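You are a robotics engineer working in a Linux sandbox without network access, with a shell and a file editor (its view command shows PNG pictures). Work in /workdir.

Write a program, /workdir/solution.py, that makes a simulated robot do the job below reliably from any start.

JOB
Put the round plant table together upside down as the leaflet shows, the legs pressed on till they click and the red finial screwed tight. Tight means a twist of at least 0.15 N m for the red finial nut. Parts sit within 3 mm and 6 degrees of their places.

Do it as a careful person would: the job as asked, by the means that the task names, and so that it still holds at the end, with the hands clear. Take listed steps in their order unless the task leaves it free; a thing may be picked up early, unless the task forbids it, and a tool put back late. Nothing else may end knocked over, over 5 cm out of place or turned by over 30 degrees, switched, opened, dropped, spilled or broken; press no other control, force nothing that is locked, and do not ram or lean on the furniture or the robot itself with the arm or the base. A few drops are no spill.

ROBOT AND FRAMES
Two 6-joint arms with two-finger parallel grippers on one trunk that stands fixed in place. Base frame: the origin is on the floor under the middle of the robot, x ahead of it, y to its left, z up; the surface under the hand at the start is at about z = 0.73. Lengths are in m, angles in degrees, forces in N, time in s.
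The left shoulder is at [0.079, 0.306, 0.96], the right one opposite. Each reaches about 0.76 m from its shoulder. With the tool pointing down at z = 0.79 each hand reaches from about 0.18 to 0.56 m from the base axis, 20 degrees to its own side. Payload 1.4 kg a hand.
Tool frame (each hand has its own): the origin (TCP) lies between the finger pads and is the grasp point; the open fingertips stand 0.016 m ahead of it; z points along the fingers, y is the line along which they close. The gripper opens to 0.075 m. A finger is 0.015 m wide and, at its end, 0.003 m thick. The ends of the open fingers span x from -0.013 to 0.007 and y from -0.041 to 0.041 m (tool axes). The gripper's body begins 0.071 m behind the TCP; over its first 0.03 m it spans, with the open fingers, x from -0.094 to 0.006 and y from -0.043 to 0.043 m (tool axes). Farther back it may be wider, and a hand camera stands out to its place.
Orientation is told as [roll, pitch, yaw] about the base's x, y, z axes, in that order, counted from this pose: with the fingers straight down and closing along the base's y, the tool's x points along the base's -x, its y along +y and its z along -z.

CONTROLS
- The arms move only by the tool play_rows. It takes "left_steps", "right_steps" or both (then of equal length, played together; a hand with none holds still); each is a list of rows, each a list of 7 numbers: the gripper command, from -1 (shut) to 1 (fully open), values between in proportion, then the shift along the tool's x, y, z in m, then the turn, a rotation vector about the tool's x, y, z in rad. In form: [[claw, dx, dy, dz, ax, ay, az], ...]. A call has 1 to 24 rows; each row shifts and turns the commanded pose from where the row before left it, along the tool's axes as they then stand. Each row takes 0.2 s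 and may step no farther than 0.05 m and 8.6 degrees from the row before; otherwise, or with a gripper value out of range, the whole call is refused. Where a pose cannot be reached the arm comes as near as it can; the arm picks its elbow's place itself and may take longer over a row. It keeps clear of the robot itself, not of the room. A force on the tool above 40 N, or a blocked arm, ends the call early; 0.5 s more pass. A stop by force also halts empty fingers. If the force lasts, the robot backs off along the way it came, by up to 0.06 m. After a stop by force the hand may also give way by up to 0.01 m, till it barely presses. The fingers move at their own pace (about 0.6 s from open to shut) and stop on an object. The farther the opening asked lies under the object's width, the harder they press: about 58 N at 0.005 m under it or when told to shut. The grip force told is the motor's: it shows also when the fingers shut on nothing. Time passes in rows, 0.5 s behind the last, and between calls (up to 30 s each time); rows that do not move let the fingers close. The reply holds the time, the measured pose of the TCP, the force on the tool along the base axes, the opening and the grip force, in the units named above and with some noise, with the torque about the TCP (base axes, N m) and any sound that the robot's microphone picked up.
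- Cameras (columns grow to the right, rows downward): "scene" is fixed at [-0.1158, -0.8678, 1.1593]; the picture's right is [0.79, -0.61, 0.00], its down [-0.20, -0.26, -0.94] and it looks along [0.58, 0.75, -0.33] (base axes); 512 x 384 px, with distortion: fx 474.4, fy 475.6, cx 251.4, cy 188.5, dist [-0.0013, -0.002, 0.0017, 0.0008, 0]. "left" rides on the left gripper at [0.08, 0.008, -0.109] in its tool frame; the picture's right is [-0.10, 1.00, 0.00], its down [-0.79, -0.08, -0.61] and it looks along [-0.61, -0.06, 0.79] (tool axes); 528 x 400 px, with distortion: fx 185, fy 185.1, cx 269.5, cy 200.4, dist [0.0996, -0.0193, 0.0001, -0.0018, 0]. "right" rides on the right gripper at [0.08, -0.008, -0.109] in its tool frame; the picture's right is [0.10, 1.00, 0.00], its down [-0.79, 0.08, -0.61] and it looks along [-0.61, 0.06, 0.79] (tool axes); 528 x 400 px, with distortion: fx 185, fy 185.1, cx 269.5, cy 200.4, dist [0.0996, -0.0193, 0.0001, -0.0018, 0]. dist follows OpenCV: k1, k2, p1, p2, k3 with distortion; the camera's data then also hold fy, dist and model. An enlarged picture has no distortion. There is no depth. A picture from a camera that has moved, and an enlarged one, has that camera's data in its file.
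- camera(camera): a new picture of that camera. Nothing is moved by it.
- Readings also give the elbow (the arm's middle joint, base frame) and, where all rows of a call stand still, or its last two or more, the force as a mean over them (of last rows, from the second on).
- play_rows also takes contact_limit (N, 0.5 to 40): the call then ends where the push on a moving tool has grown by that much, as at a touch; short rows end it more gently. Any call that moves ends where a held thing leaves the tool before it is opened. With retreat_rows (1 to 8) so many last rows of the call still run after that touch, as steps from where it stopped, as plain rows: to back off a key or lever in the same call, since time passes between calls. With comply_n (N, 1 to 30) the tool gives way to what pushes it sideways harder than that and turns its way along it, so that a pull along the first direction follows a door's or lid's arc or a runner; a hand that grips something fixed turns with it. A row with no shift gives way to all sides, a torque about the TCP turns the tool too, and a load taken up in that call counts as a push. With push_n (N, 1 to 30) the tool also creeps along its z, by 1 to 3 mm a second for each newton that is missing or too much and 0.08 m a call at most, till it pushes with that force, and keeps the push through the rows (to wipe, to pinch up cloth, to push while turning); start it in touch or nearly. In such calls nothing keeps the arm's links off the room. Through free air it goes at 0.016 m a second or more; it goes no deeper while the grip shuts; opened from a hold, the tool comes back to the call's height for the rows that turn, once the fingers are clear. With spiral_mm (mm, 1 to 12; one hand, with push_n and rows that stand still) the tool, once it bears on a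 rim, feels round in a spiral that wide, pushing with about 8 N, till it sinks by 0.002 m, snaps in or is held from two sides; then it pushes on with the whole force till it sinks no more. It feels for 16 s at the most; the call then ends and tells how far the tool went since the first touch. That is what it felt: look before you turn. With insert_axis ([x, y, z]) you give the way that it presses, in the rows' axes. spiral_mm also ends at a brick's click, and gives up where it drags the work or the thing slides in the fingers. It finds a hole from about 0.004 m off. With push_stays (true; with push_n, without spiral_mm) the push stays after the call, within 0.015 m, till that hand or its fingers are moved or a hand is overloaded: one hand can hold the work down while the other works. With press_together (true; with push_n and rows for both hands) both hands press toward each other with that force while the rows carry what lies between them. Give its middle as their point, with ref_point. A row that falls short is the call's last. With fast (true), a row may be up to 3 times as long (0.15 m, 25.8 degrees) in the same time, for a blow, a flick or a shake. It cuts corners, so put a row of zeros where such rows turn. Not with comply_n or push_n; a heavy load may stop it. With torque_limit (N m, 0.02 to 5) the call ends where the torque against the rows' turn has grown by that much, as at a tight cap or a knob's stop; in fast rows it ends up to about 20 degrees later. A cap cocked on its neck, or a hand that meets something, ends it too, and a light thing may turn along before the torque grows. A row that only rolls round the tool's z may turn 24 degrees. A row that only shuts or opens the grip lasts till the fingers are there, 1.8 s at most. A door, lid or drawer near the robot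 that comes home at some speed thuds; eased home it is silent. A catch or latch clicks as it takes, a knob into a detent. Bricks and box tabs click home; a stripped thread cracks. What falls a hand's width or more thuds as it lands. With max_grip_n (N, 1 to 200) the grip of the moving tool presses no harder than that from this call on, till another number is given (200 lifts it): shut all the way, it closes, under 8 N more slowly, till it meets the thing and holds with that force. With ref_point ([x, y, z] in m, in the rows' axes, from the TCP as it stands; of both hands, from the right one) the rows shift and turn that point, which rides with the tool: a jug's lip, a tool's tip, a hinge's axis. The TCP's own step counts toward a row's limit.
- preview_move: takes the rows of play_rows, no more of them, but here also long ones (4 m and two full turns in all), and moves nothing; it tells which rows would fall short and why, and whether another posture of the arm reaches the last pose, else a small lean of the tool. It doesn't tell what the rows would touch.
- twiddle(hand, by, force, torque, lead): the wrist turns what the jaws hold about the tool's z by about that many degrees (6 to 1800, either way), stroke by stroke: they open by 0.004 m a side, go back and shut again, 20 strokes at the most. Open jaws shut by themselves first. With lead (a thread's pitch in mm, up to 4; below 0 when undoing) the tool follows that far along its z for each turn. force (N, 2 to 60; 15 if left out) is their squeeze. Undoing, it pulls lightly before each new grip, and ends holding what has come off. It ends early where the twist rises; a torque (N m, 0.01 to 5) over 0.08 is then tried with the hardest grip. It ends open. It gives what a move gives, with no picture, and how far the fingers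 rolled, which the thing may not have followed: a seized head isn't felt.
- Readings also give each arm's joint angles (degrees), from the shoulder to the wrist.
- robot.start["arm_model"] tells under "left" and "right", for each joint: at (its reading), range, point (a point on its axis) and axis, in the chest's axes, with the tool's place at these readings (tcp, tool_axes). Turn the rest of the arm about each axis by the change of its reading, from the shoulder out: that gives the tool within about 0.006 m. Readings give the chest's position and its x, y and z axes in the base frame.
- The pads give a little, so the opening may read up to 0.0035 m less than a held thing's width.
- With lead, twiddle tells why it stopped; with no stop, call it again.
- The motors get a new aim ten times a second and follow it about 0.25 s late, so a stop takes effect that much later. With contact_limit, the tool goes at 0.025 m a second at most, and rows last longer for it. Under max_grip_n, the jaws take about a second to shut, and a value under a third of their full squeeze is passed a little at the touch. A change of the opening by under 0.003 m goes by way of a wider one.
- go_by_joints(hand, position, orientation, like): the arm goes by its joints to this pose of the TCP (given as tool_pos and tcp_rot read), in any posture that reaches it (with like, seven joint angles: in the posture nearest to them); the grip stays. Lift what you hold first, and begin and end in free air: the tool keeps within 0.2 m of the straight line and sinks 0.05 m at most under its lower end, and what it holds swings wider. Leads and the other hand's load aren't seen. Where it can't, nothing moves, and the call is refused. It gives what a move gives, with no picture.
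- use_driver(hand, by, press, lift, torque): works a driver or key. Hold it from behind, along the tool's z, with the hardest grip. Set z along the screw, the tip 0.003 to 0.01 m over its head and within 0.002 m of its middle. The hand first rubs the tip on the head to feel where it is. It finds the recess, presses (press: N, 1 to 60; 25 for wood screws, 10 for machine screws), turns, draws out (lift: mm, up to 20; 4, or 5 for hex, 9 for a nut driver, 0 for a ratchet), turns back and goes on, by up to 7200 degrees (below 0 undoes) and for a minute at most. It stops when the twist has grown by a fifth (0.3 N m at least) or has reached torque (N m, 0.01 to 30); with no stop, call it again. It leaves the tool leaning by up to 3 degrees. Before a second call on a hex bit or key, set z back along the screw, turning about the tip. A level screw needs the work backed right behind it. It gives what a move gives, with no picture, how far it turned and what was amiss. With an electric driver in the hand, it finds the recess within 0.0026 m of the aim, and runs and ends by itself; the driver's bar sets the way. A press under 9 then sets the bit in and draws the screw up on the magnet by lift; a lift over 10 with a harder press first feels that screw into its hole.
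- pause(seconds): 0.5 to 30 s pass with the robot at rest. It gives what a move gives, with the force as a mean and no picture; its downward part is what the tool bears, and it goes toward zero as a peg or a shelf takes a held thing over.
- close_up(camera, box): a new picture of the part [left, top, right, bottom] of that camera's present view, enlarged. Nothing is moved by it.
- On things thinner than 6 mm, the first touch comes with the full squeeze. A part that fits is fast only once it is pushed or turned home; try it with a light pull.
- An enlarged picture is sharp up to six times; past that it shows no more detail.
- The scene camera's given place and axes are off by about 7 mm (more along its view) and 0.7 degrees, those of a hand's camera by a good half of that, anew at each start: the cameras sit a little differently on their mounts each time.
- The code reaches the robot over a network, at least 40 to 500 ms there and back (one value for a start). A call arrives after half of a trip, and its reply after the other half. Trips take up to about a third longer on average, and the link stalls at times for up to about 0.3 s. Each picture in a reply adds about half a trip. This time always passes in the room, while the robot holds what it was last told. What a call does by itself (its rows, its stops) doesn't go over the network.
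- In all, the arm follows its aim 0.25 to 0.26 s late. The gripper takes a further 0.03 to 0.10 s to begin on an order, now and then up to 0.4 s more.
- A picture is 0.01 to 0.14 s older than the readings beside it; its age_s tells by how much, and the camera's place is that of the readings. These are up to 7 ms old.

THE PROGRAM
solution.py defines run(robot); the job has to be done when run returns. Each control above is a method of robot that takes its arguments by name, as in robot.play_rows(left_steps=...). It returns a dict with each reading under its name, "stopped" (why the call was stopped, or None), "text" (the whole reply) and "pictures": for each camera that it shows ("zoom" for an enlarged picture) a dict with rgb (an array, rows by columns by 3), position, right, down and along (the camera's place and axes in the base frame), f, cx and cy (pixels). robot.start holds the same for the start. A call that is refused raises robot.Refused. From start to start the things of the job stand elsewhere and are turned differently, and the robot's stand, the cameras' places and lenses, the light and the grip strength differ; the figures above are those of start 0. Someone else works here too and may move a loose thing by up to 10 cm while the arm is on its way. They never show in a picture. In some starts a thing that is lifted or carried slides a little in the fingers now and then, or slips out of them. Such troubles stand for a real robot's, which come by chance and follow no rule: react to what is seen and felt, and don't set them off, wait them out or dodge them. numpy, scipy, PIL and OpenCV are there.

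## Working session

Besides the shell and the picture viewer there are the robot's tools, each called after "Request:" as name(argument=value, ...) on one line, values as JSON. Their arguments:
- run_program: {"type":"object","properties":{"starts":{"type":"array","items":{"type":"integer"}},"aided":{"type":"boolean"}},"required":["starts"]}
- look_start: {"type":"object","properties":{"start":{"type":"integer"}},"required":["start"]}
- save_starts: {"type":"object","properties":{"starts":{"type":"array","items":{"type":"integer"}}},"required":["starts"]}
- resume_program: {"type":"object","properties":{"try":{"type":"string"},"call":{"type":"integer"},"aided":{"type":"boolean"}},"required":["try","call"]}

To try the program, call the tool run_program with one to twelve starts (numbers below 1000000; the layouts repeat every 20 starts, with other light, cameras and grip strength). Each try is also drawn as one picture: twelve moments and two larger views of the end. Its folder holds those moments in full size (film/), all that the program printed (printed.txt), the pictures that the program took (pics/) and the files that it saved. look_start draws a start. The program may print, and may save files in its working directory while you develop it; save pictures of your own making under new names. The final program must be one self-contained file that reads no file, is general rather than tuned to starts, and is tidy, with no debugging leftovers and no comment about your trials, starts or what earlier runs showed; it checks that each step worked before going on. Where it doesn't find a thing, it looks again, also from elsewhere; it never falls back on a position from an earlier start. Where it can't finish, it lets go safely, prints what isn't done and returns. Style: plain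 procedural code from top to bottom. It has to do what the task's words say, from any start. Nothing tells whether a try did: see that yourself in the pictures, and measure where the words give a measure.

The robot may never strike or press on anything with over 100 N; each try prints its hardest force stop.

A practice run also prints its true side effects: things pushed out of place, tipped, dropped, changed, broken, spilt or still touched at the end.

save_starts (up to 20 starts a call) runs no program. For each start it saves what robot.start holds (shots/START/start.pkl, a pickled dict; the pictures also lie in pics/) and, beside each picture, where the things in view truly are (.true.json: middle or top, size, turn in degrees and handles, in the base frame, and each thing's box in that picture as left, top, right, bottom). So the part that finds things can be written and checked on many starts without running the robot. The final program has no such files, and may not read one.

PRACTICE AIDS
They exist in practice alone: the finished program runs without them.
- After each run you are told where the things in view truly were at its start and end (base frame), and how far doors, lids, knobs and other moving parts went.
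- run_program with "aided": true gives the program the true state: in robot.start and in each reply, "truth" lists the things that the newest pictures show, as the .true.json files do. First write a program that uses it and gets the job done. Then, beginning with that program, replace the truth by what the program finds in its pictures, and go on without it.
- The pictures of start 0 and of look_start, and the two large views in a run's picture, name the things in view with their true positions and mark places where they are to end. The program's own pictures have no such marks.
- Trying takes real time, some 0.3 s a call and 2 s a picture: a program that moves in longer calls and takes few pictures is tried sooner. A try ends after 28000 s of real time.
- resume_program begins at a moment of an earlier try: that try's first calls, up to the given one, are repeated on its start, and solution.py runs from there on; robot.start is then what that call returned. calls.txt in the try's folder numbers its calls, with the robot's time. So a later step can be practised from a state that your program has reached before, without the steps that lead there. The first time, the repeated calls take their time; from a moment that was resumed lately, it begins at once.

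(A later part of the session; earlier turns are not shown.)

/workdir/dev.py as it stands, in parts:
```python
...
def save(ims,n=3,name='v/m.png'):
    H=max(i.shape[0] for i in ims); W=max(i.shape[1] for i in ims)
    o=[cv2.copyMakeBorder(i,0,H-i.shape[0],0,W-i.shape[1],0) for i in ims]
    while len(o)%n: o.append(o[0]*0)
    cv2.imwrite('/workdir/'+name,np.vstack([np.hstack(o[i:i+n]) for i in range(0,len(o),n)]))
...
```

```bash
cd /workdir && for r in 035_start245:752 033_start225:733 030_start205:771 022_start65:786 026_start105:740; do grep -E "^${r#*:} .*plan" runs/${r%:*}/notes.txt | cut -c1-250; done; cat rs.sh; cat src/y_dev.py; cat dev.py | head -80
```

```text
752 1240s plan foot 4.91 55 [[left 52 0 0 2 2.44] [left 52 2.47]]
733 1237s plan foot 5.41 64 [[left 53 0 0 7 3.32] [left 52 2.09]]
733 1237s plan foot 5.41 64 [[left 53 0 0 7 3.32] [left 52 2.09]]
771 1284s plan foot 4.9 61 [[left 52 0 0 2 2.42] [left 52 2.47]]
786 1256s plan foot 4.93 61 [[left 53 0 0 2 2.46] [left 52 2.47]]
740 1393s plan foot 4.33 35 [[left 52 0 0 4 2.24] [left 52 2.09]]
#!/bin/bash
# rs.sh folder call [number of steps to do]
echo $1 $2 > /workdir/resume.txt
sed "s/^    assemble(world)/    n = len(still_to_do(world)) - ${3:-99}; full = still_to_do; globals()['still_to_do'] = lambda w: full(w)[:len(full(w)) - n] if n > 0 else full(w)\n    assemble(world)/" m11.py > /tmp/m.py; ./mk.sh /tmp/m.py


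# DEVBLOCK
import pickle, time, traceback
NOTES = []
CLOCK = [0.0, 0]
ECHO = [False]
def fmt(a):
    if isinstance(a, np.ndarray):
        if a.shape == (6,): return '[%.1f %.1f %.1f|%.2f %.2f %.2f]' % (*(a[:3] / MM), *(a[3:] / DEG))
        if a.shape == (3,): return '(%.1f %.1f %.1f)' % tuple(a / MM)
        if a.shape == (4, 4): return '<%.1f %.1f %.1f yaw %.1f tilt %.1f>' % (*(a[:3, 3] / MM), np.arctan2(a[1, 0], a[0, 0]) / DEG, np.arccos(np.clip(a[2, 2], -1, 1)) / DEG)
        return np.array2string(a, precision=3, suppress_small=True)
    if isinstance(a, (float, np.floating)): return '%.3g' % a
    if isinstance(a, (list, tuple)): return '[' + ' '.join(fmt(b) for b in a) + ']'
    return str(a)
def note(*a):
    line = '%d %.0fs ' % (CLOCK[1], CLOCK[0]) + ' '.join(fmt(b) for b in a)
    NOTES.append(line)
    if ECHO[0]: print(line)
class Recorder:
    def __init__(self, robot):
        self.robot, self.start, self.Refused, self.log = robot, robot.start, robot.Refused, []
    def __getattr__(self, name):
        def call(**k):
            t = time.time()
            try:
                r = getattr(self.robot, name)(**k)
            except self.Refused as e:
                self.log.append((name, k, str(e), 0)); note('REFUSED', name, e); raise
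            self.log.append((name, k, dict(r, pictures={c: {k: v for k, v in p.items() if k != 'rgb'} for c, p in r['pictures'].items()}), time.time() - t))
            CLOCK[0] = r.get('clock', CLOCK[0]); CLOCK[1] = len(self.log)
            extra = [l for l in r['text'].split('\n') if not l.startswith(('clock', 'left_', 'right_', 'chest', 'stops so', 'taken', 'left joints', 'right joints')) and 'times; it has' not in l]
            if extra or r['stopped']: note('TEXT', name, r['stopped'], extra)
            return r
        return call
def dev_run(job, robot):
    rec = Recorder(robot); t = time.time(); c = time.process_time()
    try:
        job(rec)
    except Exception:
        print(traceback.format_exc()[-900:])
    print('calls', len(rec.log), 'pics', sum(n in ('camera', 'close_up') for n, *_ in rec.log), 'real %.0f cpu %.0f' % (time.time() - t, time.process_time() - c), 'MB', __import__('resource').getrusage(0).ru_maxrss // 1024)
    open('notes.txt', 'w').write('\n'.join(NOTES) + '\n')
    pickle.dump(KEPT, open('kept.pkl', 'wb'))
    slim = lambda r: r if isinstance(r, str) else dict(r, pictures={c: {k: v for k, v in p.items() if k != 'rgb'} for c, p in r['pictures'].items()})
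    pickle.dump((rec.start, [(n, k, slim(r), t) for n, k, r, t in rec.log]), open('log.pkl', 'wb'))
KEPT = []
def keep(world, tag, view, **more):
    v = dict(view, rgb=cv2.imencode('.png', view['rgb'].astype(np.uint8))[1]); v.pop('maps', None)
    KEPT.append(dict(tag=tag, call=CLOCK[1], view=v, scenery=[dict(b) for b in scenery(world)], gains=dict(world['gains']), **more))
def checkpoint(world):
    pickle.dump(dict(world, robot=None, lenses={k: dict(v, rgb=None) for k, v in world['lenses'].items()}, views=[]), open('world_%d.pkl' % CLOCK[1], 'wb'))
def restore(robot, path):
    world = pickle.load(open(path, 'rb')); world['robot'] = robot
    return world
import glob,pickle,time,sys,json
import os
if os.path.exists("/workdir/v/m.png"): os.remove("/workdir/v/m.png")
exec(compile(''.join(open(f).read() for f in sorted(glob.glob('/workdir/src/[a-y]_*.py'))),'/workdir/build.py','exec'))
open('/workdir/build.py','w').write(''.join(open(f).read() for f in sorted(glob.glob('/workdir/src/[a-y]_*.py'))))
np.set_printoptions(precision=2,suppress=True,linewidth=200)
KIND={'walnut apron rail':'rail','walnut bun foot':'foot','stretcher with the stud':'lower','stretcher with the middle hole':'upper','turned table leg':'leg','red finial nut':'nut','round plant table top':'top'}
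def things(r):
    t=r['truth']; return t['things'] if isinstance(t,dict) else t
def true_board(tr):
    t=([t for t in tr if t['name'].endswith('table top')]+[dict(centre=[.405,-.09],yaw=-90)])[0]
    return pose([*t['centre'][:2],0.73],turn(Z*(t['yaw']+90)*DEG))
def tw(t): return np.r_[t[:3]/MM,t[3:]/DEG]
def overlay(view,bodies,others=[],sc=2,sp=3,gain=1):
    im=cv2.resize(np.clip(view['rgb'][:,:,::-1]*gain,0,255).astype(np.uint8),None,fx=sc,fy=sc,interpolation=cv2.INTER_CUBIC)
    e=visible_edges(view,bodies,others,sp)
    for p,o in zip(e['pixels'],e['outline']):
        p=np.round((p+0.5)*sc-0.5).astype(int); im[p[1],p[0]]=(0,255,0) if o else (255,0,255)
    return im
def save(ims,n=3,name='v/m.png'):
    H=max(i.shape[0] for i in ims); W=max(i.shape[1] for i in ims)
    o=[cv2.copyMakeBorder(i,0,H-i.shape[0],0,W-i.shape[1],0) for i in ims]
    while len(o)%n: o.append(o[0]*0)
    cv2.imwrite('/workdir/'+name,np.vstack([np.hstack(o[i:i+n]) for i in range(0,len(o),n)]))
def tool(r,h):
    a=np.array(r[h+'_tcp_rot'])*DEG
    return pose(r[h+'_tool_pos'],turn(a[2]*Z)@turn(a[1]*Y)@turn(a[0]*X)@np.diag([-1.,1,-1]))
import types
def truths(s):
    out=[]
    for c in ('scene','left','right'):
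        for t in json.load(open(f'/workdir/shots/{s}/pics/000_{c}.true.json'))['things']:
            if t['name'] in KIND and not any(o['centre']==t['centre'] for o in out): out.append(t)
    return out
def start_world(s):
    st=pickle.load(open(f'/workdir/shots/{s}/start.pkl','rb'))
    w=make_world(types.SimpleNamespace(start=st));get_bearings(w);return w
HALF=dict(rail=15,foot=9.8,nut=9,leg=78,lower=9.5,upper=6)
def true_bodies(tr,w=None):
    D=np.eye(4) if w is None else w['board']['T']@inverse(true_board(tr));out=[]
    for t in tr:
        k=KIND.get(t['name'],'top')
        if k=='top': continue
        tilt=t.get('tilt',0);R=turn(t['yaw']*DEG*Z)@turn((tilt if tilt>80 else 0)*DEG*X)
        out.append(dict(make_body(k,D@pose(t["centre"],R)@pose(-HALF[k]*MM*Z)),tilt=tilt))
    return out
def mapim(w,v):
    m=material_maps(w,v);im=np.zeros(v['rgb'].shape)
    for n,c in dict(walnut=(0,255,0),red=(0,0,255),cherry=(255,0,255),beech=(255,200,100)).items(): im+=((m[n]+1)/2*(m[n]!=0))[...,None]*c
    im[m['red']==0]=60
    return im.clip(0,255).astype(np.uint8)
def load_world(f):
    w=pickle.load(open(f,'rb'))
    for v in w['views']: v['rgb']=np.float32(v['rgb'])
    return w
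def compare(w,s):
    P=true_bodies(truths(s%20),w);out=[];used=[]
    for p in P:
        c=[q for q in w['parts'] if q['kind']==p['kind']]
        q=min(c,key=lambda q:length(middle_of(q)-middle_of(p)),default=None)
        e=99 if q is None else length(middle_of(q)-middle_of(p))/MM
        if e>15: out.append('MISS %s(%d,%d)'%(p['kind'],*middle_of(p)[:2]*1000));continue
        used.append(q);tl=np.arccos(q['T'][2,2])/DEG
        if e>3 or abs(tl-p['tilt'])>8: out.append('%s(%d,%d) e%.0f T%d/%d'%(p['kind'],*middle_of(p)[:2]*1000,e,tl,p['tilt']))
    return '; '.join(out+['FALSE %s%s'%(q['kind'],fmt(q['T'])) for q in without(w['parts'],*used)])
def replay(folder,both=True):
    st,log=pickle.load(open(folder+'/log.pkl','rb'));arms={n:make_arm(st,n) for n in HANDS};out=[]
    nom={n:dict(a,errors=np.zeros((6,6))) for n,a in arms.items()};cmd={n:a['read'] for n,a in arms.items()}
    for i,(n,k,r,t) in enumerate(log,1):
        if isinstance(r,str): continue
        h=k.get('hand') or ('left' if 'left_steps' in k else 'right' if 'right_steps' in k else k.get('camera'))
        if h not in arms: continue
        a=arms[h];aims=[]
        if n=='go_by_joints': cmd[h]=joint_frames(a,a['angles'])[-1]
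        for row in k.get(h+'_steps',[]):
            cmd[h]=cmd[h]@nudged(np.eye(4),np.array(row[1:]));aims.append(posture_for(nom[h],cmd[h]))
        before=a['angles']
        if h+'_tcp_rot' not in r: continue
        read_arm(a,r)
        if r['stopped']: cmd.update({o:tool(r,o) for o in HANDS if both or o==h})
```

```bash
cd /workdir && sed -n '/^def prism\|^def drum\|^SOLIDS/,$p' src/b_shapes.py | head -120
```

```text
SOLIDS = dict(
    board=[box('pine', (-149.8, 149.8), (-400, 400), (0, 8)), box('felt', (-149.8, 149.8), (-400, 400), (8, 9))]
    + [box('pine', (121, 130.6), (-15.7, 15.7), (9, 17), yaw * DEG) for yaw in (45, 135, 225, 315)]
    + [box('pine', (x - 3.9, x + 3.9), (y - 19.9, y + 19.9), (9, 14))
       for x in (34.2, 56.2, 94.2, 116.2) for y in (-205, -330)]
    + [box('pine', (x - 11.8, x + 11.8), (y - 4.8, y + 4.8), (9, 16.8)) for x in (-100, -35) for y in (-210, -320)]
    + [lathe('dowel', [(4.4, 9), (4.4, 21)], at) for at in LEG_PEGS],
    top=[lathe('beech', [(113, 0), (120, 3), (120, 10), (113, 16)])]
    + [lathe('dowel', [(4.9, 16), (4.9, 30.3), (3.6, 32)], at) for at in CORNERS]
    + [lathe('dowel', [(2.9, 16), (2.9, 24.6), (1.9, 26)], at) for at in RAIL_DOWELS],
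    rail=[box('walnut', (-45.5, 45.5), (-6.5, 6.5), (0, 30)), hole(3.5, (-28, 0), 0), hole(3.5, (28, 0), 0)],
    leg=[lathe('beech', [(13.4, 0), (13.5, 34), (10, 37), (10, 40), (13.4, 44), (13.5, 47), (10.5, 51), (13, 64),
                         (12.5, 80), (9, 121), (12, 126), (12, 135)]),
         lathe('beech', [(4.5, 135), (4.5, 154.2), (2.7, 156)]), hole(5.3, (0, 0), 0)],
    lower=STRETCHER_ARMS + [box('cherry', (-12.5, 12.5), (-12, 12), (0, 6)),
                            lathe('brass', [(2.9, 6), (2.9, 18), (2.1, 19)])],
    upper=STRETCHER_ARMS + [box('cherry', (-12.5, 12.5), (-12, 12), (6, 12)), hole(3.7, (0, 0), 6),
                            hole(3.7, (0, 0), 12)],
    nut=[lathe('red', [(10.5, 0), (12.5, 2), (12.5, 12), (9, 16), (4, 18)]), hole(3.6, (0, 0), 0)],
    foot=[lathe('walnut', [(9.9, 0), (13.9, 4.4), (13.9, 14.4), (10.9, 19.5)]), hole(4.9, (0, 0), 0)])


LEAFLET = [hull('paper', [(x + back, y, z) for x, z in ((0, 0), (152, 263)) for back in (0, 3) for y in (-214, 214)])]
EASEL = [hull('paper', [(x, y, z) for x, z in ((0, 0), (152, 263), (165, 263), (165, 0)) for y in (-214, 214)])]
STAND = [box('hand', (-100, 162), (-430, 430), (782, 850))] + [
    lathe('hand', [(50, 850), (64, 930), (64, 1000)], (60, y)) for y in (-300, 300)]


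def finger(side):
    """One finger, with its pad in the plane y = 0 of the tool, from slices of (z, back x, inner y, outer y)."""
    slices = [(15.5, -6.2, -0.2, 2.6), (-10.9, -28.6, 0.7, 7.5), (-40, -55, 2.6, 19.8), (-52, -92, 3.4, 24.8),
              (-68, -92, 3.4, 24.8)]
    return [hull('hand', [(x, side * y, z) for z, back, *ys in pair for x in (back, 6.5) for y in ys])
            for pair in zip(slices, slices[1:])]


def surface_points(solids, spacing):
    """Points all over the surface of these solids, corners and edges first."""
    points = []
    for solid in solids:
        if 'planes' in solid:
            points += [solid['corners'], along_lines(solid['edges'], spacing / 2)[0]]
            steps = np.linspace(0, 1, 2 + int(4 * solid['reach'] / spacing))
            shares = np.array([(a, b, 1 - a - b) for a in steps for b in steps if a + b <= 1])
            points += list(shares @ solid['corners'][ConvexHull(solid['corners']).simplices])
        else:
            profile = np.column_stack([solid['radii'], solid['heights']])
            for radius, height in [*profile, *along_lines(np.stack([profile[:-1], profile[1:]], 1), spacing)[0]]:
                angles = np.linspace(0, 2 * np.pi, 4 + int(10 * radius / spacing), endpoint=False)
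                points.append(solid['foot'] + ring(radius, height, angles))
    points, kept = np.vstack(points), []
    while len(points):
        kept.append(points[0].copy())
        points = points[length(points - points[0]) > 0.75 * spacing]
    return np.array(kept)


FINGERS = {side: finger(side) for side in (-1, 1)}
PALM = [box('hand', (-93, 6), (-42, 42), (-88, -62)), box('hand', (-92, -70), (-15, 15), (-108, -88)),
        lathe('hand', [(29, -198), (29, -88)], (-44, 0))]
CAMERA_BOOM = [lathe('hand', [(11, -139), (19, -125), (19, -119), (11, -105)], (85, 0)),
               box('hand', (-15, 70), (-6, 6), (-128, -117))]
FINGER_POINTS = {side: np.vstack([solids[0]['corners'], surface_points(solids[:1], 6 * MM),
                                  surface_points(solids[1:], 13 * MM)]) for side, solids in FINGERS.items()}
PALM_POINTS = surface_points(PALM, 20 * MM)
BOOM_POINTS = surface_points(CAMERA_BOOM, 13 * MM)
POINTS = {kind: surface_points([s for s in solids if s['paint'] != PAINT['hole']], 8 * MM)
          for kind, solids in SOLIDS.items() if kind not in ('board', 'top')}
POINTS['top'] = ring(0.12, np.array([[0], [0.014]]), np.arange(0, 360, 10) * DEG).reshape(-1, 3)
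SKINS = {kind: surface_points(SOLIDS[kind], 3.5 * MM) for kind in POINTS if kind != 'top'}
MIDDLES = dict({kind: points[:, 2].max() / 2 * Z for kind, points in POINTS.items()}, lower=6 * MM * Z)
KIT = dict(rail=4, leg=4, lower=1, upper=1, nut=1, foot=4)
MATERIALS = dict(rail='walnut', leg='beech', lower='cherry', upper='cherry', nut='red', foot='walnut')
SMALL = ('nut', 'foot')
ROUND = ('leg',) + SMALL
TWINS = dict(lower='upper', upper='lower')

# How a loose part may rest, as far as its rough outline tells: its axis that points up, and its height (mm).
STANCES = dict(rail=[(Z, 0), (Y, 0), (X, 0), (Z, 6), (Y, 6)], leg=[(Z, 0), (X, 0)], nut=[(Z, 0)], foot=[(Z, 0)],
               lower=[(Z, 0), (Z, 7), (Y, 0)], upper=[(Z, 0), (Z, 7), (Y, 0)])


def make_body(kind, T):
    return dict(kind=kind, solids=SOLIDS[kind], T=T)


def middle_of(part):
    return apply(part['T'], MIDDLES[part['kind']])


def points_of(part):
    return apply(part['T'], POINTS[part['kind']])


def resting_pose(kind, up, yaw):
    """The pose of a part that rests on the plane z = 0 with its middle over the origin."""
    R = turn(yaw * Z) @ (turn(np.pi * X) if up[2] < 0 else swing(up, Z))
    return pose(-R @ MIDDLES[kind] - ((POINTS[kind] - MIDDLES[kind]) @ up).min() * Z, R)


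def hand_bodies(T, opening):
    fingers = [dict(solids=FINGERS[side], T=T @ pose(side * opening / 2 * Y)) for side in (-1, 1)]
    return fingers + [dict(solids=PALM, T=T)]
```

```bash
cd /workdir && cat src/d_arm.py | sed -n '/^def read_arm/,$p'; cat m11.py
```

```text
def read_arm(arm, reply):
    """Takes over an arm's readings; its joint angles are refined by the tool's pose, which is told more finely."""
    name = arm['name']
    roll, pitch, yaw = np.array(reply[name + '_tcp_rot']) * DEG
    arm['read'] = pose(reply[name + '_tool_pos'], turn(yaw * Z) @ turn(pitch * Y) @ turn(roll * X) @ turn(np.pi * Y))
    angles = (np.delete(reply[name + '_joint angles'], 2) - [0, 0, 90, 0, 90, 0]) * arm['signs'] * DEG
    frames = joint_frames(arm, angles)
    scale = np.repeat([12.0, 1.0], 3)
    rates = jacobian(frames, frames[-1][:3, 3]) * scale[:, None]
    angles += np.linalg.solve(rates.T @ rates + np.eye(6), rates.T @ (scale * twist_between(frames[-1], arm['read'])))
    moved = angles - arm.get('angles', angles)
    arm['lash'] = np.clip(arm['lash'] + moved / (0.15 * DEG), -1, 1)
    fade_rest(arm, np.exp(-length(moved) / 0.4))
    arm.update(angles=angles, moved=moved, opening=reply[name + '_opening'], squeeze=reply[name + '_grip_force'],
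               force=np.array(reply[name + '_wrist_force']), torque=np.array(reply[name + '_ft_torque']))


def make_arm(start, name):
    side = 1 if name == 'left' else -1
    base = np.array([*start['arm_model'][name]['point'][0][:2], 0]) + start['chest position']
    arm = dict(name=name, side=side, base=base, signs=np.array([-side, 1, 1, 1, side, -side]), lash=np.zeros(6),
               errors=ERROR_GUESS.copy(), doubt=np.diag(ERROR_SPREAD.ravel() ** 2), claw=1.0, held=None,
               leads=np.array([-FRICTION, FRICTION]))
    read_arm(arm, start)
    arm.update(aim=arm['angles'], mount=inverse(arm['read']) @ make_view(start['pictures'][name])['T'])
    learn_errors(arm, error_rates(arm), arm['read'], spread(5 * MM, 5 * DEG))
    return arm


# ------------------------------------------------------------------------------------------- keeping clear of things

def other_arm(world, arm):
    return world['arms'][HANDS[arm['name'] == 'left']]


LIMBS = [lathe('hand', [(36, -30), (36, 295)]), hull('hand', [(x, y, z + x / 4) for x in (-35, 280) for y in (-36, 36)
                                                              for z in (-36, 50)]),
         box('hand', (0, 105), (-36, 36), (-32, 95))]


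def arm_bodies(arm, angles=None):
    """An arm as an obstacle, with its hand, its camera and what it holds."""
    angles = arm['angles'] if angles is None else angles
    T, frames = hand_pose(arm, angles), joint_frames(arm, angles)
    bodies = hand_bodies(T, arm['opening']) + [dict(solids=CAMERA_BOOM, T=T @ pose(arm['side'] * 8 * MM * Y))]
    bodies += [dict(solids=[limb], T=frame) for limb, frame in zip(LIMBS, frames[1:4])]
    return bodies + ([dict(arm['held'], T=T @ arm['grip'])] if arm['held'] else [])


def resting_parts(world):
    return [part for part in world['parts'] if not any(arm['held'] is part for arm in world['arms'].values())]


def without(bodies, *left_out):
    return [body for body in bodies if not any(body is other for other in left_out)]


def scenery(world):
    return [world['board'], world['top']] + world['fixtures'] + resting_parts(world)


def obstacles(world, arm):
    return scenery(world) + world['unknown'] + [dict(body, berth=0.02) for body in arm_bodies(other_arm(world, arm))]


def distances(bodies, points, floor=BENCH_Z):
    """The distance of each point from the bench and from the bodies less their berth, up to 0.07 m."""
    flat = points.reshape(-1, 3)
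    least = np.minimum(flat[:, 2] - floor, 0.07)
    for body in bodies:
        middles = np.array([solid['middle'] for solid in body['solids']])
        reach = max(length(solid['middle'] - middles.mean(0)) + solid['reach'] for solid in body['solids'])
        near = np.flatnonzero(length(flat - apply(body['T'], middles.mean(0))) < reach + 0.07)
        local = apply(inverse(body['T']), flat[near])
        for solid in body['solids'] if len(near) else []:
            close = np.abs(local[:, 2] - solid['middle'][2]) < solid['reach'] + 0.03
            found = solid_distance(solid, local[close]) - body.get('berth', 0)
            least[near[close]] = np.minimum(least[near[close]], found)
    return least.reshape(points.shape[:-1])


def hand_points(arm, opening):
    fingers = [FINGER_POINTS[side] + side * opening / 2 * Y for side in (-1, 1)]
    return np.vstack(fingers + [PALM_POINTS, BOOM_POINTS + arm['side'] * 8 * MM * Y])


def carried_points(arm, opening=None):
    """The hand with what it holds, in the tool's frame; empty fingers both as they are and at an opening to come."""
    if arm['held']:
        return np.vstack([hand_points(arm, arm['opening']), apply(arm['grip'], POINTS[arm['held']['kind']])])
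    return np.unique(np.vstack([hand_points(arm, arm['opening']), hand_points(arm, opening or arm['opening'])]), axis=0)


def spread_out(poses, points):
    return points @ poses[:, :3, :3].swapaxes(1, 2) + poses[:, None, :3, 3]


def clearance(arm, postures, points, bodies):
    """For each posture, how far the tool's points, the wrist and the forearm stay from the bodies."""
    frames = joint_frames(arm, postures)
    bones = np.concatenate([spread_out(frames[2], np.linspace(0.3, 1, 5)[:, None] * LINKS[3]),
                            spread_out(frames[3], np.array([(0.074, 0, 0.06), (0.04, 0, 0.04)]))], 1)
    found = distances(bodies, np.concatenate([bones, spread_out(hand_pose(arm, postures), points)], 1))
    # The robot keeps off its own stand by its readings, so these have to be clear of it as well.
    as_read = distances([dict(solids=STAND, T=np.eye(4), berth=7 * MM)], spread_out(frames[-1], points), floor=0)
    return np.minimum(found[:, :bones.shape[1]].min(1) - 0.038, np.minimum(found.min(1), as_read.min(1)))


def between(start, goal, step):
    count = max(2, int(length((goal - start) * LEVERS) / step) + 2)
    return start + np.linspace(0, 1, count)[:, None] * (goal - start)


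def find_path(world, arm, goal, opening):
    """Postures that lead to the goal well clear of everything: the shortest way through ever wider samples."""
    start, points, bodies = arm['angles'], carried_points(arm, opening), obstacles(world, arm)
    ends = np.array([start, goal])
    at_ends = clearance(arm, ends, points, bodies)

    def free(postures, margin):
        away = length((postures[:, None] - ends) * LEVERS)
        needed = np.minimum(margin, (at_ends - 1.5 * MM + 0.1 * away).min(1))
        return clearance(arm, postures, points, bodies) >= needed

    random = np.random.default_rng(0)
    for count, scatter, margin in ((0, 0, 0.018), (40, 0.04, 0.018), (60, 0.09, 0.016), (100, 0.16, 0.010)):
        samples = start + random.uniform(-0.2, 1.2, (count, 1)).clip(0, 1) * (goal - start)
        detours = random.normal(size=(count, 6)) * [0.6, 1, 1, 0.5, 0.3, 0.3] - [0, 0.8, 0.5, 0, 0, 0]
        nodes = np.vstack([ends, (samples + detours * scatter / LEVERS).clip(LOWEST, HIGHEST)])
        nodes = nodes[free(nodes, margin)]
        costs, cleared = length((nodes[:, None] - nodes) * LEVERS) + 0.02, set()
        for _ in range(count + 1):
            total, previous = dijkstra(costs, indices=1, return_predecessors=True)
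            if np.isinf(total[0]):
                break
            way = [0]
            while way[-1] != 1:
                way.append(previous[way[-1]])
            for a, b in zip(way, way[1:]):
                if (a, b) not in cleared and not free(between(nodes[a], nodes[b], 0.015), margin).all():
                    costs[a, b] = costs[b, a] = np.inf
                    break
                cleared.add((a, b))
            else:
                return list(nodes[way[1:]])
    raise Setback('no clear way for the %s arm' % arm['name'])


# ------------------------------------------------------------------------------------------------ moving the arms

def take_reply(world, reply):
    for arm in world['arms'].values():
        read_arm(arm, reply)
        if arm['held'] and 'snap' in reply['text']:
            arm['held']['clicked'] = True
    return reply


def reset_aims(world):
    """Makes the arms' commanded poses known, at the start and after any stop, by ordering them to where they stand."""
    robot = world['robot']
    for arm in world['arms'].values():
        R = arm['read'][:3, :3] @ turn(np.pi * Y)
        angles = np.array([np.arctan2(R[2, 1], R[2, 2]), -np.arcsin(R[2, 0]), np.arctan2(R[1, 0], R[0, 0])]) / DEG
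        like = np.insert(arm['angles'] * arm['signs'] / DEG + [0, 0, 90, 0, 90, 0], 2, 0)
        arm['aim'] = arm['angles']
        with suppress(robot.Refused):
            take_reply(world, robot.go_by_joints(hand=arm['name'], position=arm['read'][:3, 3].tolist(),
                                                 orientation=angles.tolist(), like=like.tolist()))


def play(world, arm, aims, opening=None, pace=0.04, **options):
    """Leads the motors' aim through these postures, at up to pace metres a row."""
    if opening is not None:
        arm['claw'] = float(np.clip(2 * opening / FULL_OPENING - 1, -1, 1))
    steps = []
    for start, goal in zip([arm['aim'], *aims], aims):
        fine = joint_frames(arm, start + np.linspace(0, 1, 9)[:, None] * (goal - start))[-1]
        twists = np.array([twist_between(a, b) for a, b in zip(fine, fine[1:])])
        count = 1 + int(8 * max(length(twists[:, :3]).max(), length(twists[:, 3:]).max() * 0.31) / pace)
        steps += [start + (goal - start) * (k + 1) / count for k in range(count)]
    for first in range(0, len(steps), 24):
        batch = steps[first:first + 24]
        poses = joint_frames(arm, np.array([arm['aim'], *batch]))[-1]
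        rows = [[arm['claw'], *twist_between(np.eye(4), step).tolist()] for step in inverse(poses[:-1]) @ poses[1:]]
        reply = take_reply(world, world['robot'].play_rows(**{arm['name'] + '_steps': rows}, **options))
        arm['aim'] = batch[-1]
        stopped = reply['stopped'] or 'out of reach' * ('out of reach' in reply['text'])
        if stopped:
            reset_aims(world)
        if arm['held'] and arm['opening'] < 4 * MM:
            lost, arm['held'] = arm['held'], None
            forget(world, lost)
            raise Setback('the %s slipped out of the fingers' % lost['kind'])
        if stopped:
            raise Stop('the %s arm was %s' % (arm['name'], stopped))


def led_aims(arm, postures):
    """Aims for going through these postures: they lead each joint by what its friction holds back."""
    aims, lead = [], 0.7 * (arm['aim'] - arm['angles']).clip(*arm['leads']) + 0.3 * arm['leads'].mean(0)
    for start, goal in zip([arm['angles'], *postures], postures):
        lead = np.select([goal < start - 0.02 * DEG, goal > start + 0.02 * DEG], arm['leads'], lead)
        aims.append(goal + lead)
    return np.array(aims)


def follow(world, arm, postures, opening=None, pace=0.04):
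    """Moves through these postures in free air, and learns by how much the aim has to lead each joint either way."""
    play(world, arm, led_aims(arm, postures), opening, pace)
    lead = (arm['aim'] - arm['angles']).clip(-2 * FRICTION, 2 * FRICTION)
    for row, way in enumerate((-1, 1)):
        trailed = (way * arm['moved'] > 0.1 * DEG) & (way * lead > 0)
        stuck = way * (lead - arm['leads'][row]) > -0.01 * DEG
        arm['leads'][row] += 0.5 * (trailed | stuck) * (lead - arm['leads'][row])


def travel(world, arm, goal, opening=None):
    follow(world, arm, find_path(world, arm, goal, opening) + [goal], opening)


def reaching(arm, T):
    posture = posture_for(arm, T)
    if room_in_joints(posture) < -0.5 * DEG:
        raise Setback('out of the %s arm\'s reach' % arm['name'])
    return posture


def glide(world, arm, T, opening=None, pace=0.015):
    """Moves the hand along a straight line."""
    start = hand_pose(arm)
    twist = twist_between(start, T)
    shares = [*np.linspace(0, 1, 2 + int(length(twist[:3]) / 0.02))[1:], 1]
    follow(world, arm, [reaching(arm, nudged(start, share * twist)) for share in shares], opening, pace)


def home_in(world, arm, T, points, tolerance_mm, steps, way=-Z):
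    """Inches the hand towards T till these points of the tool are within the tolerance (across a way down, in height).

    A joint never moves without a little jerk, so each step moves only the joints that are worth it.
    """
    across, height = np.array(tolerance_mm) * MM
    scale = np.diag([1 / across, 1 / across, 1 / height]) @ (np.eye(3) + np.outer(way + Z, Z))

    def miss(angles):
        hand = hand_pose(arm, angles)
        off = (apply(T, points) - apply(hand, points)) @ scale.T / np.sqrt(len(points))
        return np.concatenate([off.ravel(), twist_between(hand, T)[3:] * 0.02 / across])

    for step in range(steps + 1):
        now = miss(arm['angles'])
        note('  home', step, apply(hand_pose(arm), points[0]) - apply(T, points[0]), length(now), (arm['angles'] - posture_for(arm, T))[None] / DEG)  # DEV
        if length(now) < 1 or step == steps:
            return length(now)
        rates = np.column_stack([now - miss(arm['angles'] + 0.001 * joint) for joint in np.eye(6)]) / 0.001
        moves = [np.linalg.pinv(rates * used) @ now * used for used in itertools.product((0, 1), repeat=6) if any(used)]
        misses = [np.sum((now - rates @ move) ** 2) + np.sum((rates * JERKS * (move != 0)) ** 2) for move in moves]
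        follow(world, arm, [arm['angles'] + moves[np.argmin(misses)]])


def bear(world, arm, postures, forces, point, pace=0.02, **options):
    """Moves through the postures while a point of the tool bears on what it touches with these forces.

    The joints are springs, so a force is had by leading the aim beyond the posture.
    """
    frames = joint_frames(arm, np.array(postures))
    rates = jacobian(frames, spread_out(frames[-1], point[None])[:, 0])[:, :3]
    torques = np.einsum('ni,nij->nj', np.broadcast_to(forces, (len(postures), 3)), rates)
    play(world, arm, led_aims(arm, postures) + torques / STIFFNESS, pace=pace, **options)


def set_fingers(world, arm, opening):
    play(world, arm, [arm['aim']], opening)


def ease(world, arm, opening=None):
    """Takes the load off the joints, and then opens the fingers if that is asked."""
    play(world, arm, [arm['angles'] + arm['leads'].mean(0)], pace=0.02)
    if opening:
        set_fingers(world, arm, opening)


def job(robot):
    import glob
    f, call = open('/workdir/resume.txt').read().split()
    world = restore(robot, '/workdir/runs/%s/world_%s.pkl' % (f, call))
    if 'left_tcp_rot' in robot.start: take_reply(world, robot.start)
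    for part in world['parts']:
        if part['kind'] == 'leg' and 'place' in part: part['clicked'] = True
    assemble(world)
    print('not done', still_to_do(world))

def run(robot):
    dev_run(job, robot)
```

```bash
cd /workdir && cat > solution.py <<'E'
import numpy as np
def foot(r):
    t=r['truth']; t=t['things'] if isinstance(t,dict) else t
    return [(x['centre'],x.get('tilt')) for x in t if 'foot' in x['name'] and x['centre'][2]<0.85]
def run(robot):
    r=robot.close_up(camera='scene',box=[190,100,275,164]); print(foot(r))
    r=robot.close_up(camera='left',box=[180,120,360,255]); print(foot(r))
    r=robot.play_rows(left_steps=[[-1,0,0,0,0,0,0]],max_grip_n=10); print(r['left_opening'],r['left_grip_force'])
    r=robot.close_up(camera='scene',box=[190,100,275,164]); print(foot(r))
    r=robot.close_up(camera='left',box=[180,120,360,255]); print(foot(r),r['left_opening'])
    r=robot.play_rows(left_steps=[[-1,0,0,0,0,0,0]],max_grip_n=200); print(r['left_opening'],r['left_grip_force'])
    r=robot.close_up(camera='scene',box=[190,100,275,164]); print(foot(r))
    r=robot.close_up(camera='left',box=[180,120,360,255]); print(foot(r),r['left_opening'])
E
cat > pv.py <<'E'
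import sys,glob
from PIL import Image
fs=sorted(glob.glob(sys.argv[1]+'/pics/*.png'))[-int(sys.argv[2]):]
W=Image.new('RGB',(440*3,330*((len(fs)+2)//3)))
for i,f in enumerate(fs):
    im=Image.open(f).convert('RGB'); im.thumbnail((440,330)); W.paste(im,(440*(i%3),330*(i//3)))
W.save('/workdir/v/m.png')
E
```

```text
(no output)
```

Request:
resume_program(try="035_start245", call=760, aided=true)

```text
start 245: the program crashed; ended at 1262 s after 5 calls; force stops 0; side effects: stand foot is still touched; picture: runs/036_start245/film.png
truly, at the start (base frame, m): walnut apron rail middle [0.316, -0.319, 0.736], turned -77.0 degrees; walnut bun foot middle [0.45, 0.151, 0.749], turned 176.0 degrees; walnut apron rail middle [0.625, -0.477, 0.754], turned 47.0 degrees; walnut bun foot middle [0.468, 0.353, 0.74], turned -105.0 degrees; walnut apron rail middle [0.682, -0.332, 0.736], turned 77.0 degrees; walnut bun foot middle [0.529, 0.117, 0.749], turned 118.0 degrees; walnut apron rail middle [0.517, -0.268, 0.754], turned -108.0 degrees; walnut bun foot middle [0.673, 0.018, 0.74], turned -103.0 degrees; stretcher with the stud middle [0.47, -0.355, 0.756], turned -90.0 degrees; stretcher with the middle hole middle [0.405, -0.355, 0.753], turned -90.0 degrees; turned table leg middle [0.59, 0.265, 0.817], turned -90.0 degrees; turned table leg middle [0.59, 0.203, 0.817], turned -90.0 degrees; turned table leg middle [0.59, 0.141, 0.817], turned -90.0 degrees; turned table leg middle [0.59, 0.079, 0.817], turned -90.0 degrees; red finial nut middle [0.318, 0.092, 0.739], turned 46.0 degrees; yellow cloth middle [0.66, 0.429, 0.746], its own corners [[0.647, 0.525, 0.731], [0.575, 0.428, 0.731], [0.647, 0.339, 0.738], [0.756, 0.505, 0.732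]], 30% lying open
truly, at the end (base frame, m): walnut apron rail middle [0.566, -0.089, 0.77], turned 91.0 degrees; walnut bun foot middle [0.565, -0.028, 0.912], turned 162.0 degrees; walnut apron rail middle [0.507, -0.149, 0.77], turned 1.0 degrees; walnut bun foot middle [0.567, -0.148, 0.912], turned -30.0 degrees; walnut apron rail middle [0.446, -0.09, 0.77], turned -89.0 degrees; walnut bun foot middle [0.446, -0.15, 0.912], turned 120.0 degrees; walnut apron rail middle [0.505, -0.03, 0.77], turned -179.0 degrees; walnut bun foot middle [0.673, 0.019, 0.74], turned -103.0 degrees; stretcher with the stud middle [0.506, -0.089, 0.9], turned 46.0 degrees; stretcher with the middle hole middle [0.505, -0.089, 0.896], turned 136.0 degrees; turned table leg middle [0.567, -0.149, 0.833], turned -122.0 degrees; turned table leg middle [0.565, -0.029, 0.833], turned -149.0 degrees; turned table leg middle [0.447, -0.15, 0.833], turned 120.0 degrees; turned table leg middle [0.445, -0.03, 0.833], turned -90.0 degrees; red finial nut middle [0.506, -0.089, 0.911], turned 44.0 degrees; plant table leaflet middle [0.836, 0.0, 0.863], turned -81.0 degrees
[([0.673, 0.018, 0.74], 0)]
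[([0.673, 0.018, 0.74], 0)]
0.0269 6.4
[([0.673, 0.019, 0.74], 0)]
Traceback (most recent call last):
  File "solution.py", line 10, in run
    r=robot.close_up(camera='left',box=[180,120,360,255]); print(foot(r),r['left_opening'])
                                                                         ~^^^^^^^^^^^^^^^^
KeyError: 'left_opening'
```

```bash
cd /workdir && cat > solution.py <<'E'
import numpy as np
def foot(r):
    t=r['truth']; t=t['things'] if isinstance(t,dict) else t
    return [(x['centre'],x.get('tilt')) for x in t if 'foot' in x['name'] and x['centre'][2]<0.85]
def run(robot):
    r=robot.close_up(camera='scene',box=[190,100,275,164]); print(foot(r))
    r=robot.close_up(camera='left',box=[180,120,360,255])
    for g in (10,15,20,30,40,200):
        r=robot.play_rows(left_steps=[[-1,0,0,0,0,0,0]],max_grip_n=g); print(g,r['left_opening'],r['left_grip_force'])
        r=robot.close_up(camera='left',box=[180,120,360,255]); print(foot(r))
        if g==10: r=robot.close_up(camera='scene',box=[190,100,275,164])
E
```

```text
(no output)
```

Request:
resume_program(try="035_start245", call=760, aided=true)

```text
start 245: the program ran to its end; ended at 1269 s after 15 calls; force stops 0; side effects: stand foot is still touched; picture: runs/037_start245/film.png
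truly, at the start (base frame, m): walnut apron rail middle [0.316, -0.319, 0.736], turned -77.0 degrees; walnut bun foot middle [0.45, 0.151, 0.749], turned 176.0 degrees; walnut apron rail middle [0.625, -0.477, 0.754], turned 47.0 degrees; walnut bun foot middle [0.468, 0.353, 0.74], turned -105.0 degrees; walnut apron rail middle [0.682, -0.332, 0.736], turned 77.0 degrees; walnut bun foot middle [0.529, 0.117, 0.749], turned 118.0 degrees; walnut apron rail middle [0.517, -0.268, 0.754], turned -108.0 degrees; walnut bun foot middle [0.673, 0.018, 0.74], turned -103.0 degrees; stretcher with the stud middle [0.47, -0.355, 0.756], turned -90.0 degrees; stretcher with the middle hole middle [0.405, -0.355, 0.753], turned -90.0 degrees; turned table leg middle [0.59, 0.265, 0.817], turned -90.0 degrees; turned table leg middle [0.59, 0.203, 0.817], turned -90.0 degrees; turned table leg middle [0.59, 0.141, 0.817], turned -90.0 degrees; turned table leg middle [0.59, 0.079, 0.817], turned -90.0 degrees; red finial nut middle [0.318, 0.092, 0.739], turned 46.0 degrees; yellow cloth middle [0.66, 0.429, 0.746], its own corners [[0.647, 0.525, 0.731], [0.575, 0.428, 0.731], [0.647, 0.339, 0.738], [0.756, 0.505, 0.732]], 30% lying open
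truly, at the end (base frame, m): walnut apron rail middle [0.566, -0.089, 0.77], turned 91.0 degrees; walnut bun foot middle [0.565, -0.028, 0.912], turned 162.0 degrees; walnut apron rail middle [0.507, -0.149, 0.77], turned 1.0 degrees; walnut bun foot middle [0.567, -0.148, 0.912], turned -30.0 degrees; walnut apron rail middle [0.446, -0.09, 0.77], turned -89.0 degrees; walnut bun foot middle [0.446, -0.15, 0.912], turned 120.0 degrees; walnut apron rail middle [0.505, -0.03, 0.77], turned -179.0 degrees; walnut bun foot middle [0.673, 0.019, 0.74], turned -103.0 degrees; stretcher with the stud middle [0.506, -0.089, 0.9], turned 46.0 degrees; stretcher with the middle hole middle [0.505, -0.089, 0.896], turned 136.0 degrees; turned table leg middle [0.567, -0.149, 0.833], turned -122.0 degrees; turned table leg middle [0.565, -0.029, 0.833], turned -149.0 degrees; turned table leg middle [0.447, -0.15, 0.833], turned 120.0 degrees; turned table leg middle [0.445, -0.03, 0.833], turned -90.0 degrees; red finial nut middle [0.506, -0.089, 0.911], turned 44.0 degrees; plant table leaflet middle [0.836, 0.0, 0.863], turned -81.0 degrees
[([0.673, 0.018, 0.74], 0)]
10 0.0269 6.4
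[([0.673, 0.019, 0.74], 0)]
15 0.0267 15.9
[([0.673, 0.019, 0.74], 0)]
20 0.0266 17.1
[([0.673, 0.019, 0.74], 0)]
30 0.0265 27.4
[([0.673, 0.019, 0.74], 0)]
40 0.0264 34.1
[([0.673, 0.019, 0.74], 0)]
200 0.0262 56.3
[([0.673, 0.019, 0.74], 0)]
```

```bash
cd /workdir && python3 pv.py runs/037_start245 9
```

```text
(no output)
```

View /workdir/v/m.png

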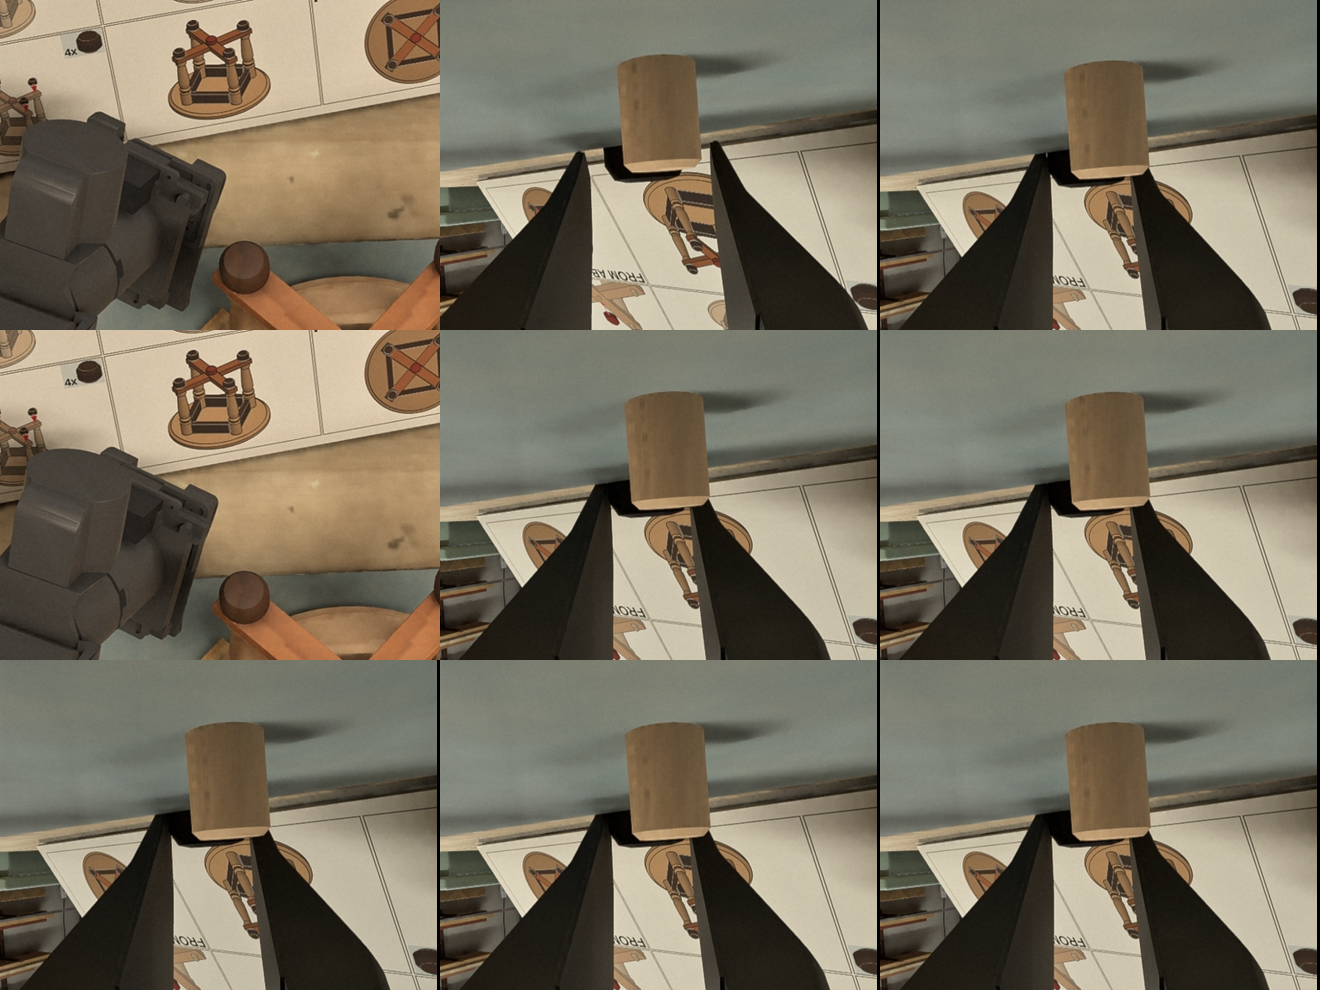

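```bash
cd /workdir && cat > solution.py <<'E'
import numpy as np
def foot(r):
    t=r['truth']; t=t['things'] if isinstance(t,dict) else t
    return [(x['centre'],x.get('tilt')) for x in t if 'foot' in x['name'] and x['centre'][2]<0.85]
def run(robot):
    r=robot.play_rows(left_steps=[[-1,0,0,0,0,0,0]]); print(r['left_opening'],r['left_grip_force'],r['text'][-200:])
    r=robot.camera(camera='scene'); print(foot(r))
    r=robot.camera(camera='left'); print(foot(r))
E
```

```text
(no output)
```

Request:
resume_program(try="035_start245", call=760, aided=true)

```text
start 245: the program ran to its end; ended at 1261 s after 3 calls; force stops 0; side effects: none; picture: runs/038_start245/film.png
truly, at the start (base frame, m): walnut apron rail middle [0.316, -0.319, 0.736], turned -77.0 degrees; walnut bun foot middle [0.45, 0.151, 0.749], turned 176.0 degrees; walnut apron rail middle [0.625, -0.477, 0.754], turned 47.0 degrees; walnut bun foot middle [0.468, 0.353, 0.74], turned -105.0 degrees; walnut apron rail middle [0.682, -0.332, 0.736], turned 77.0 degrees; walnut bun foot middle [0.529, 0.117, 0.749], turned 118.0 degrees; walnut apron rail middle [0.517, -0.268, 0.754], turned -108.0 degrees; walnut bun foot middle [0.673, 0.018, 0.74], turned -103.0 degrees; stretcher with the stud middle [0.47, -0.355, 0.756], turned -90.0 degrees; stretcher with the middle hole middle [0.405, -0.355, 0.753], turned -90.0 degrees; turned table leg middle [0.59, 0.265, 0.817], turned -90.0 degrees; turned table leg middle [0.59, 0.203, 0.817], turned -90.0 degrees; turned table leg middle [0.59, 0.141, 0.817], turned -90.0 degrees; turned table leg middle [0.59, 0.079, 0.817], turned -90.0 degrees; red finial nut middle [0.318, 0.092, 0.739], turned 46.0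 degrees; yellow cloth middle [0.66, 0.429, 0.746], its own corners [[0.647, 0.525, 0.731], [0.575, 0.428, 0.731], [0.647, 0.339, 0.738], [0.756, 0.505, 0.732]], 30% lying open
truly, at the end (base frame, m): walnut apron rail middle [0.566, -0.089, 0.77], turned 91.0 degrees; walnut bun foot middle [0.565, -0.028, 0.912], turned 162.0 degrees; walnut apron rail middle [0.507, -0.149, 0.77], turned 1.0 degrees; walnut bun foot middle [0.567, -0.148, 0.912], turned -30.0 degrees; walnut apron rail middle [0.446, -0.09, 0.77], turned -89.0 degrees; walnut bun foot middle [0.446, -0.15, 0.912], turned 120.0 degrees; walnut apron rail middle [0.505, -0.03, 0.77], turned -179.0 degrees; walnut bun foot middle [0.731, -0.108, 0.74], turned -179.0 degrees; stretcher with the stud middle [0.506, -0.089, 0.9], turned 46.0 degrees; stretcher with the middle hole middle [0.505, -0.089, 0.896], turned 136.0 degrees; turned table leg middle [0.567, -0.149, 0.833], turned -122.0 degrees; turned table leg middle [0.565, -0.029, 0.833], turned -149.0 degrees; turned table leg middle [0.447, -0.15, 0.833], turned 120.0 degrees; turned table leg middle [0.445, -0.03, 0.833], turned -90.0 degrees; red finial nut middle [0.506, -0.089, 0.911], turned 44.0 degrees; plant table leaflet middle [0.836, 0.0, 0.863], turned -81.0 degrees
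0.0 34.2 ht_elbow: [0.0709, -0.3152, 1.2238]
left joints allow a turn about the tool's z of: [110.0, -120.0]
chest position: [-0.0, 0.0003, 0.96]
chest axes: [[1.0, 0.0, 0.0], [0.0, 1.0, 0.0], [0.0, 0.0, 1.0]]
[([0.731, -0.108, 0.74], 0)]
[([0.731, -0.108, 0.74], 0)]
```

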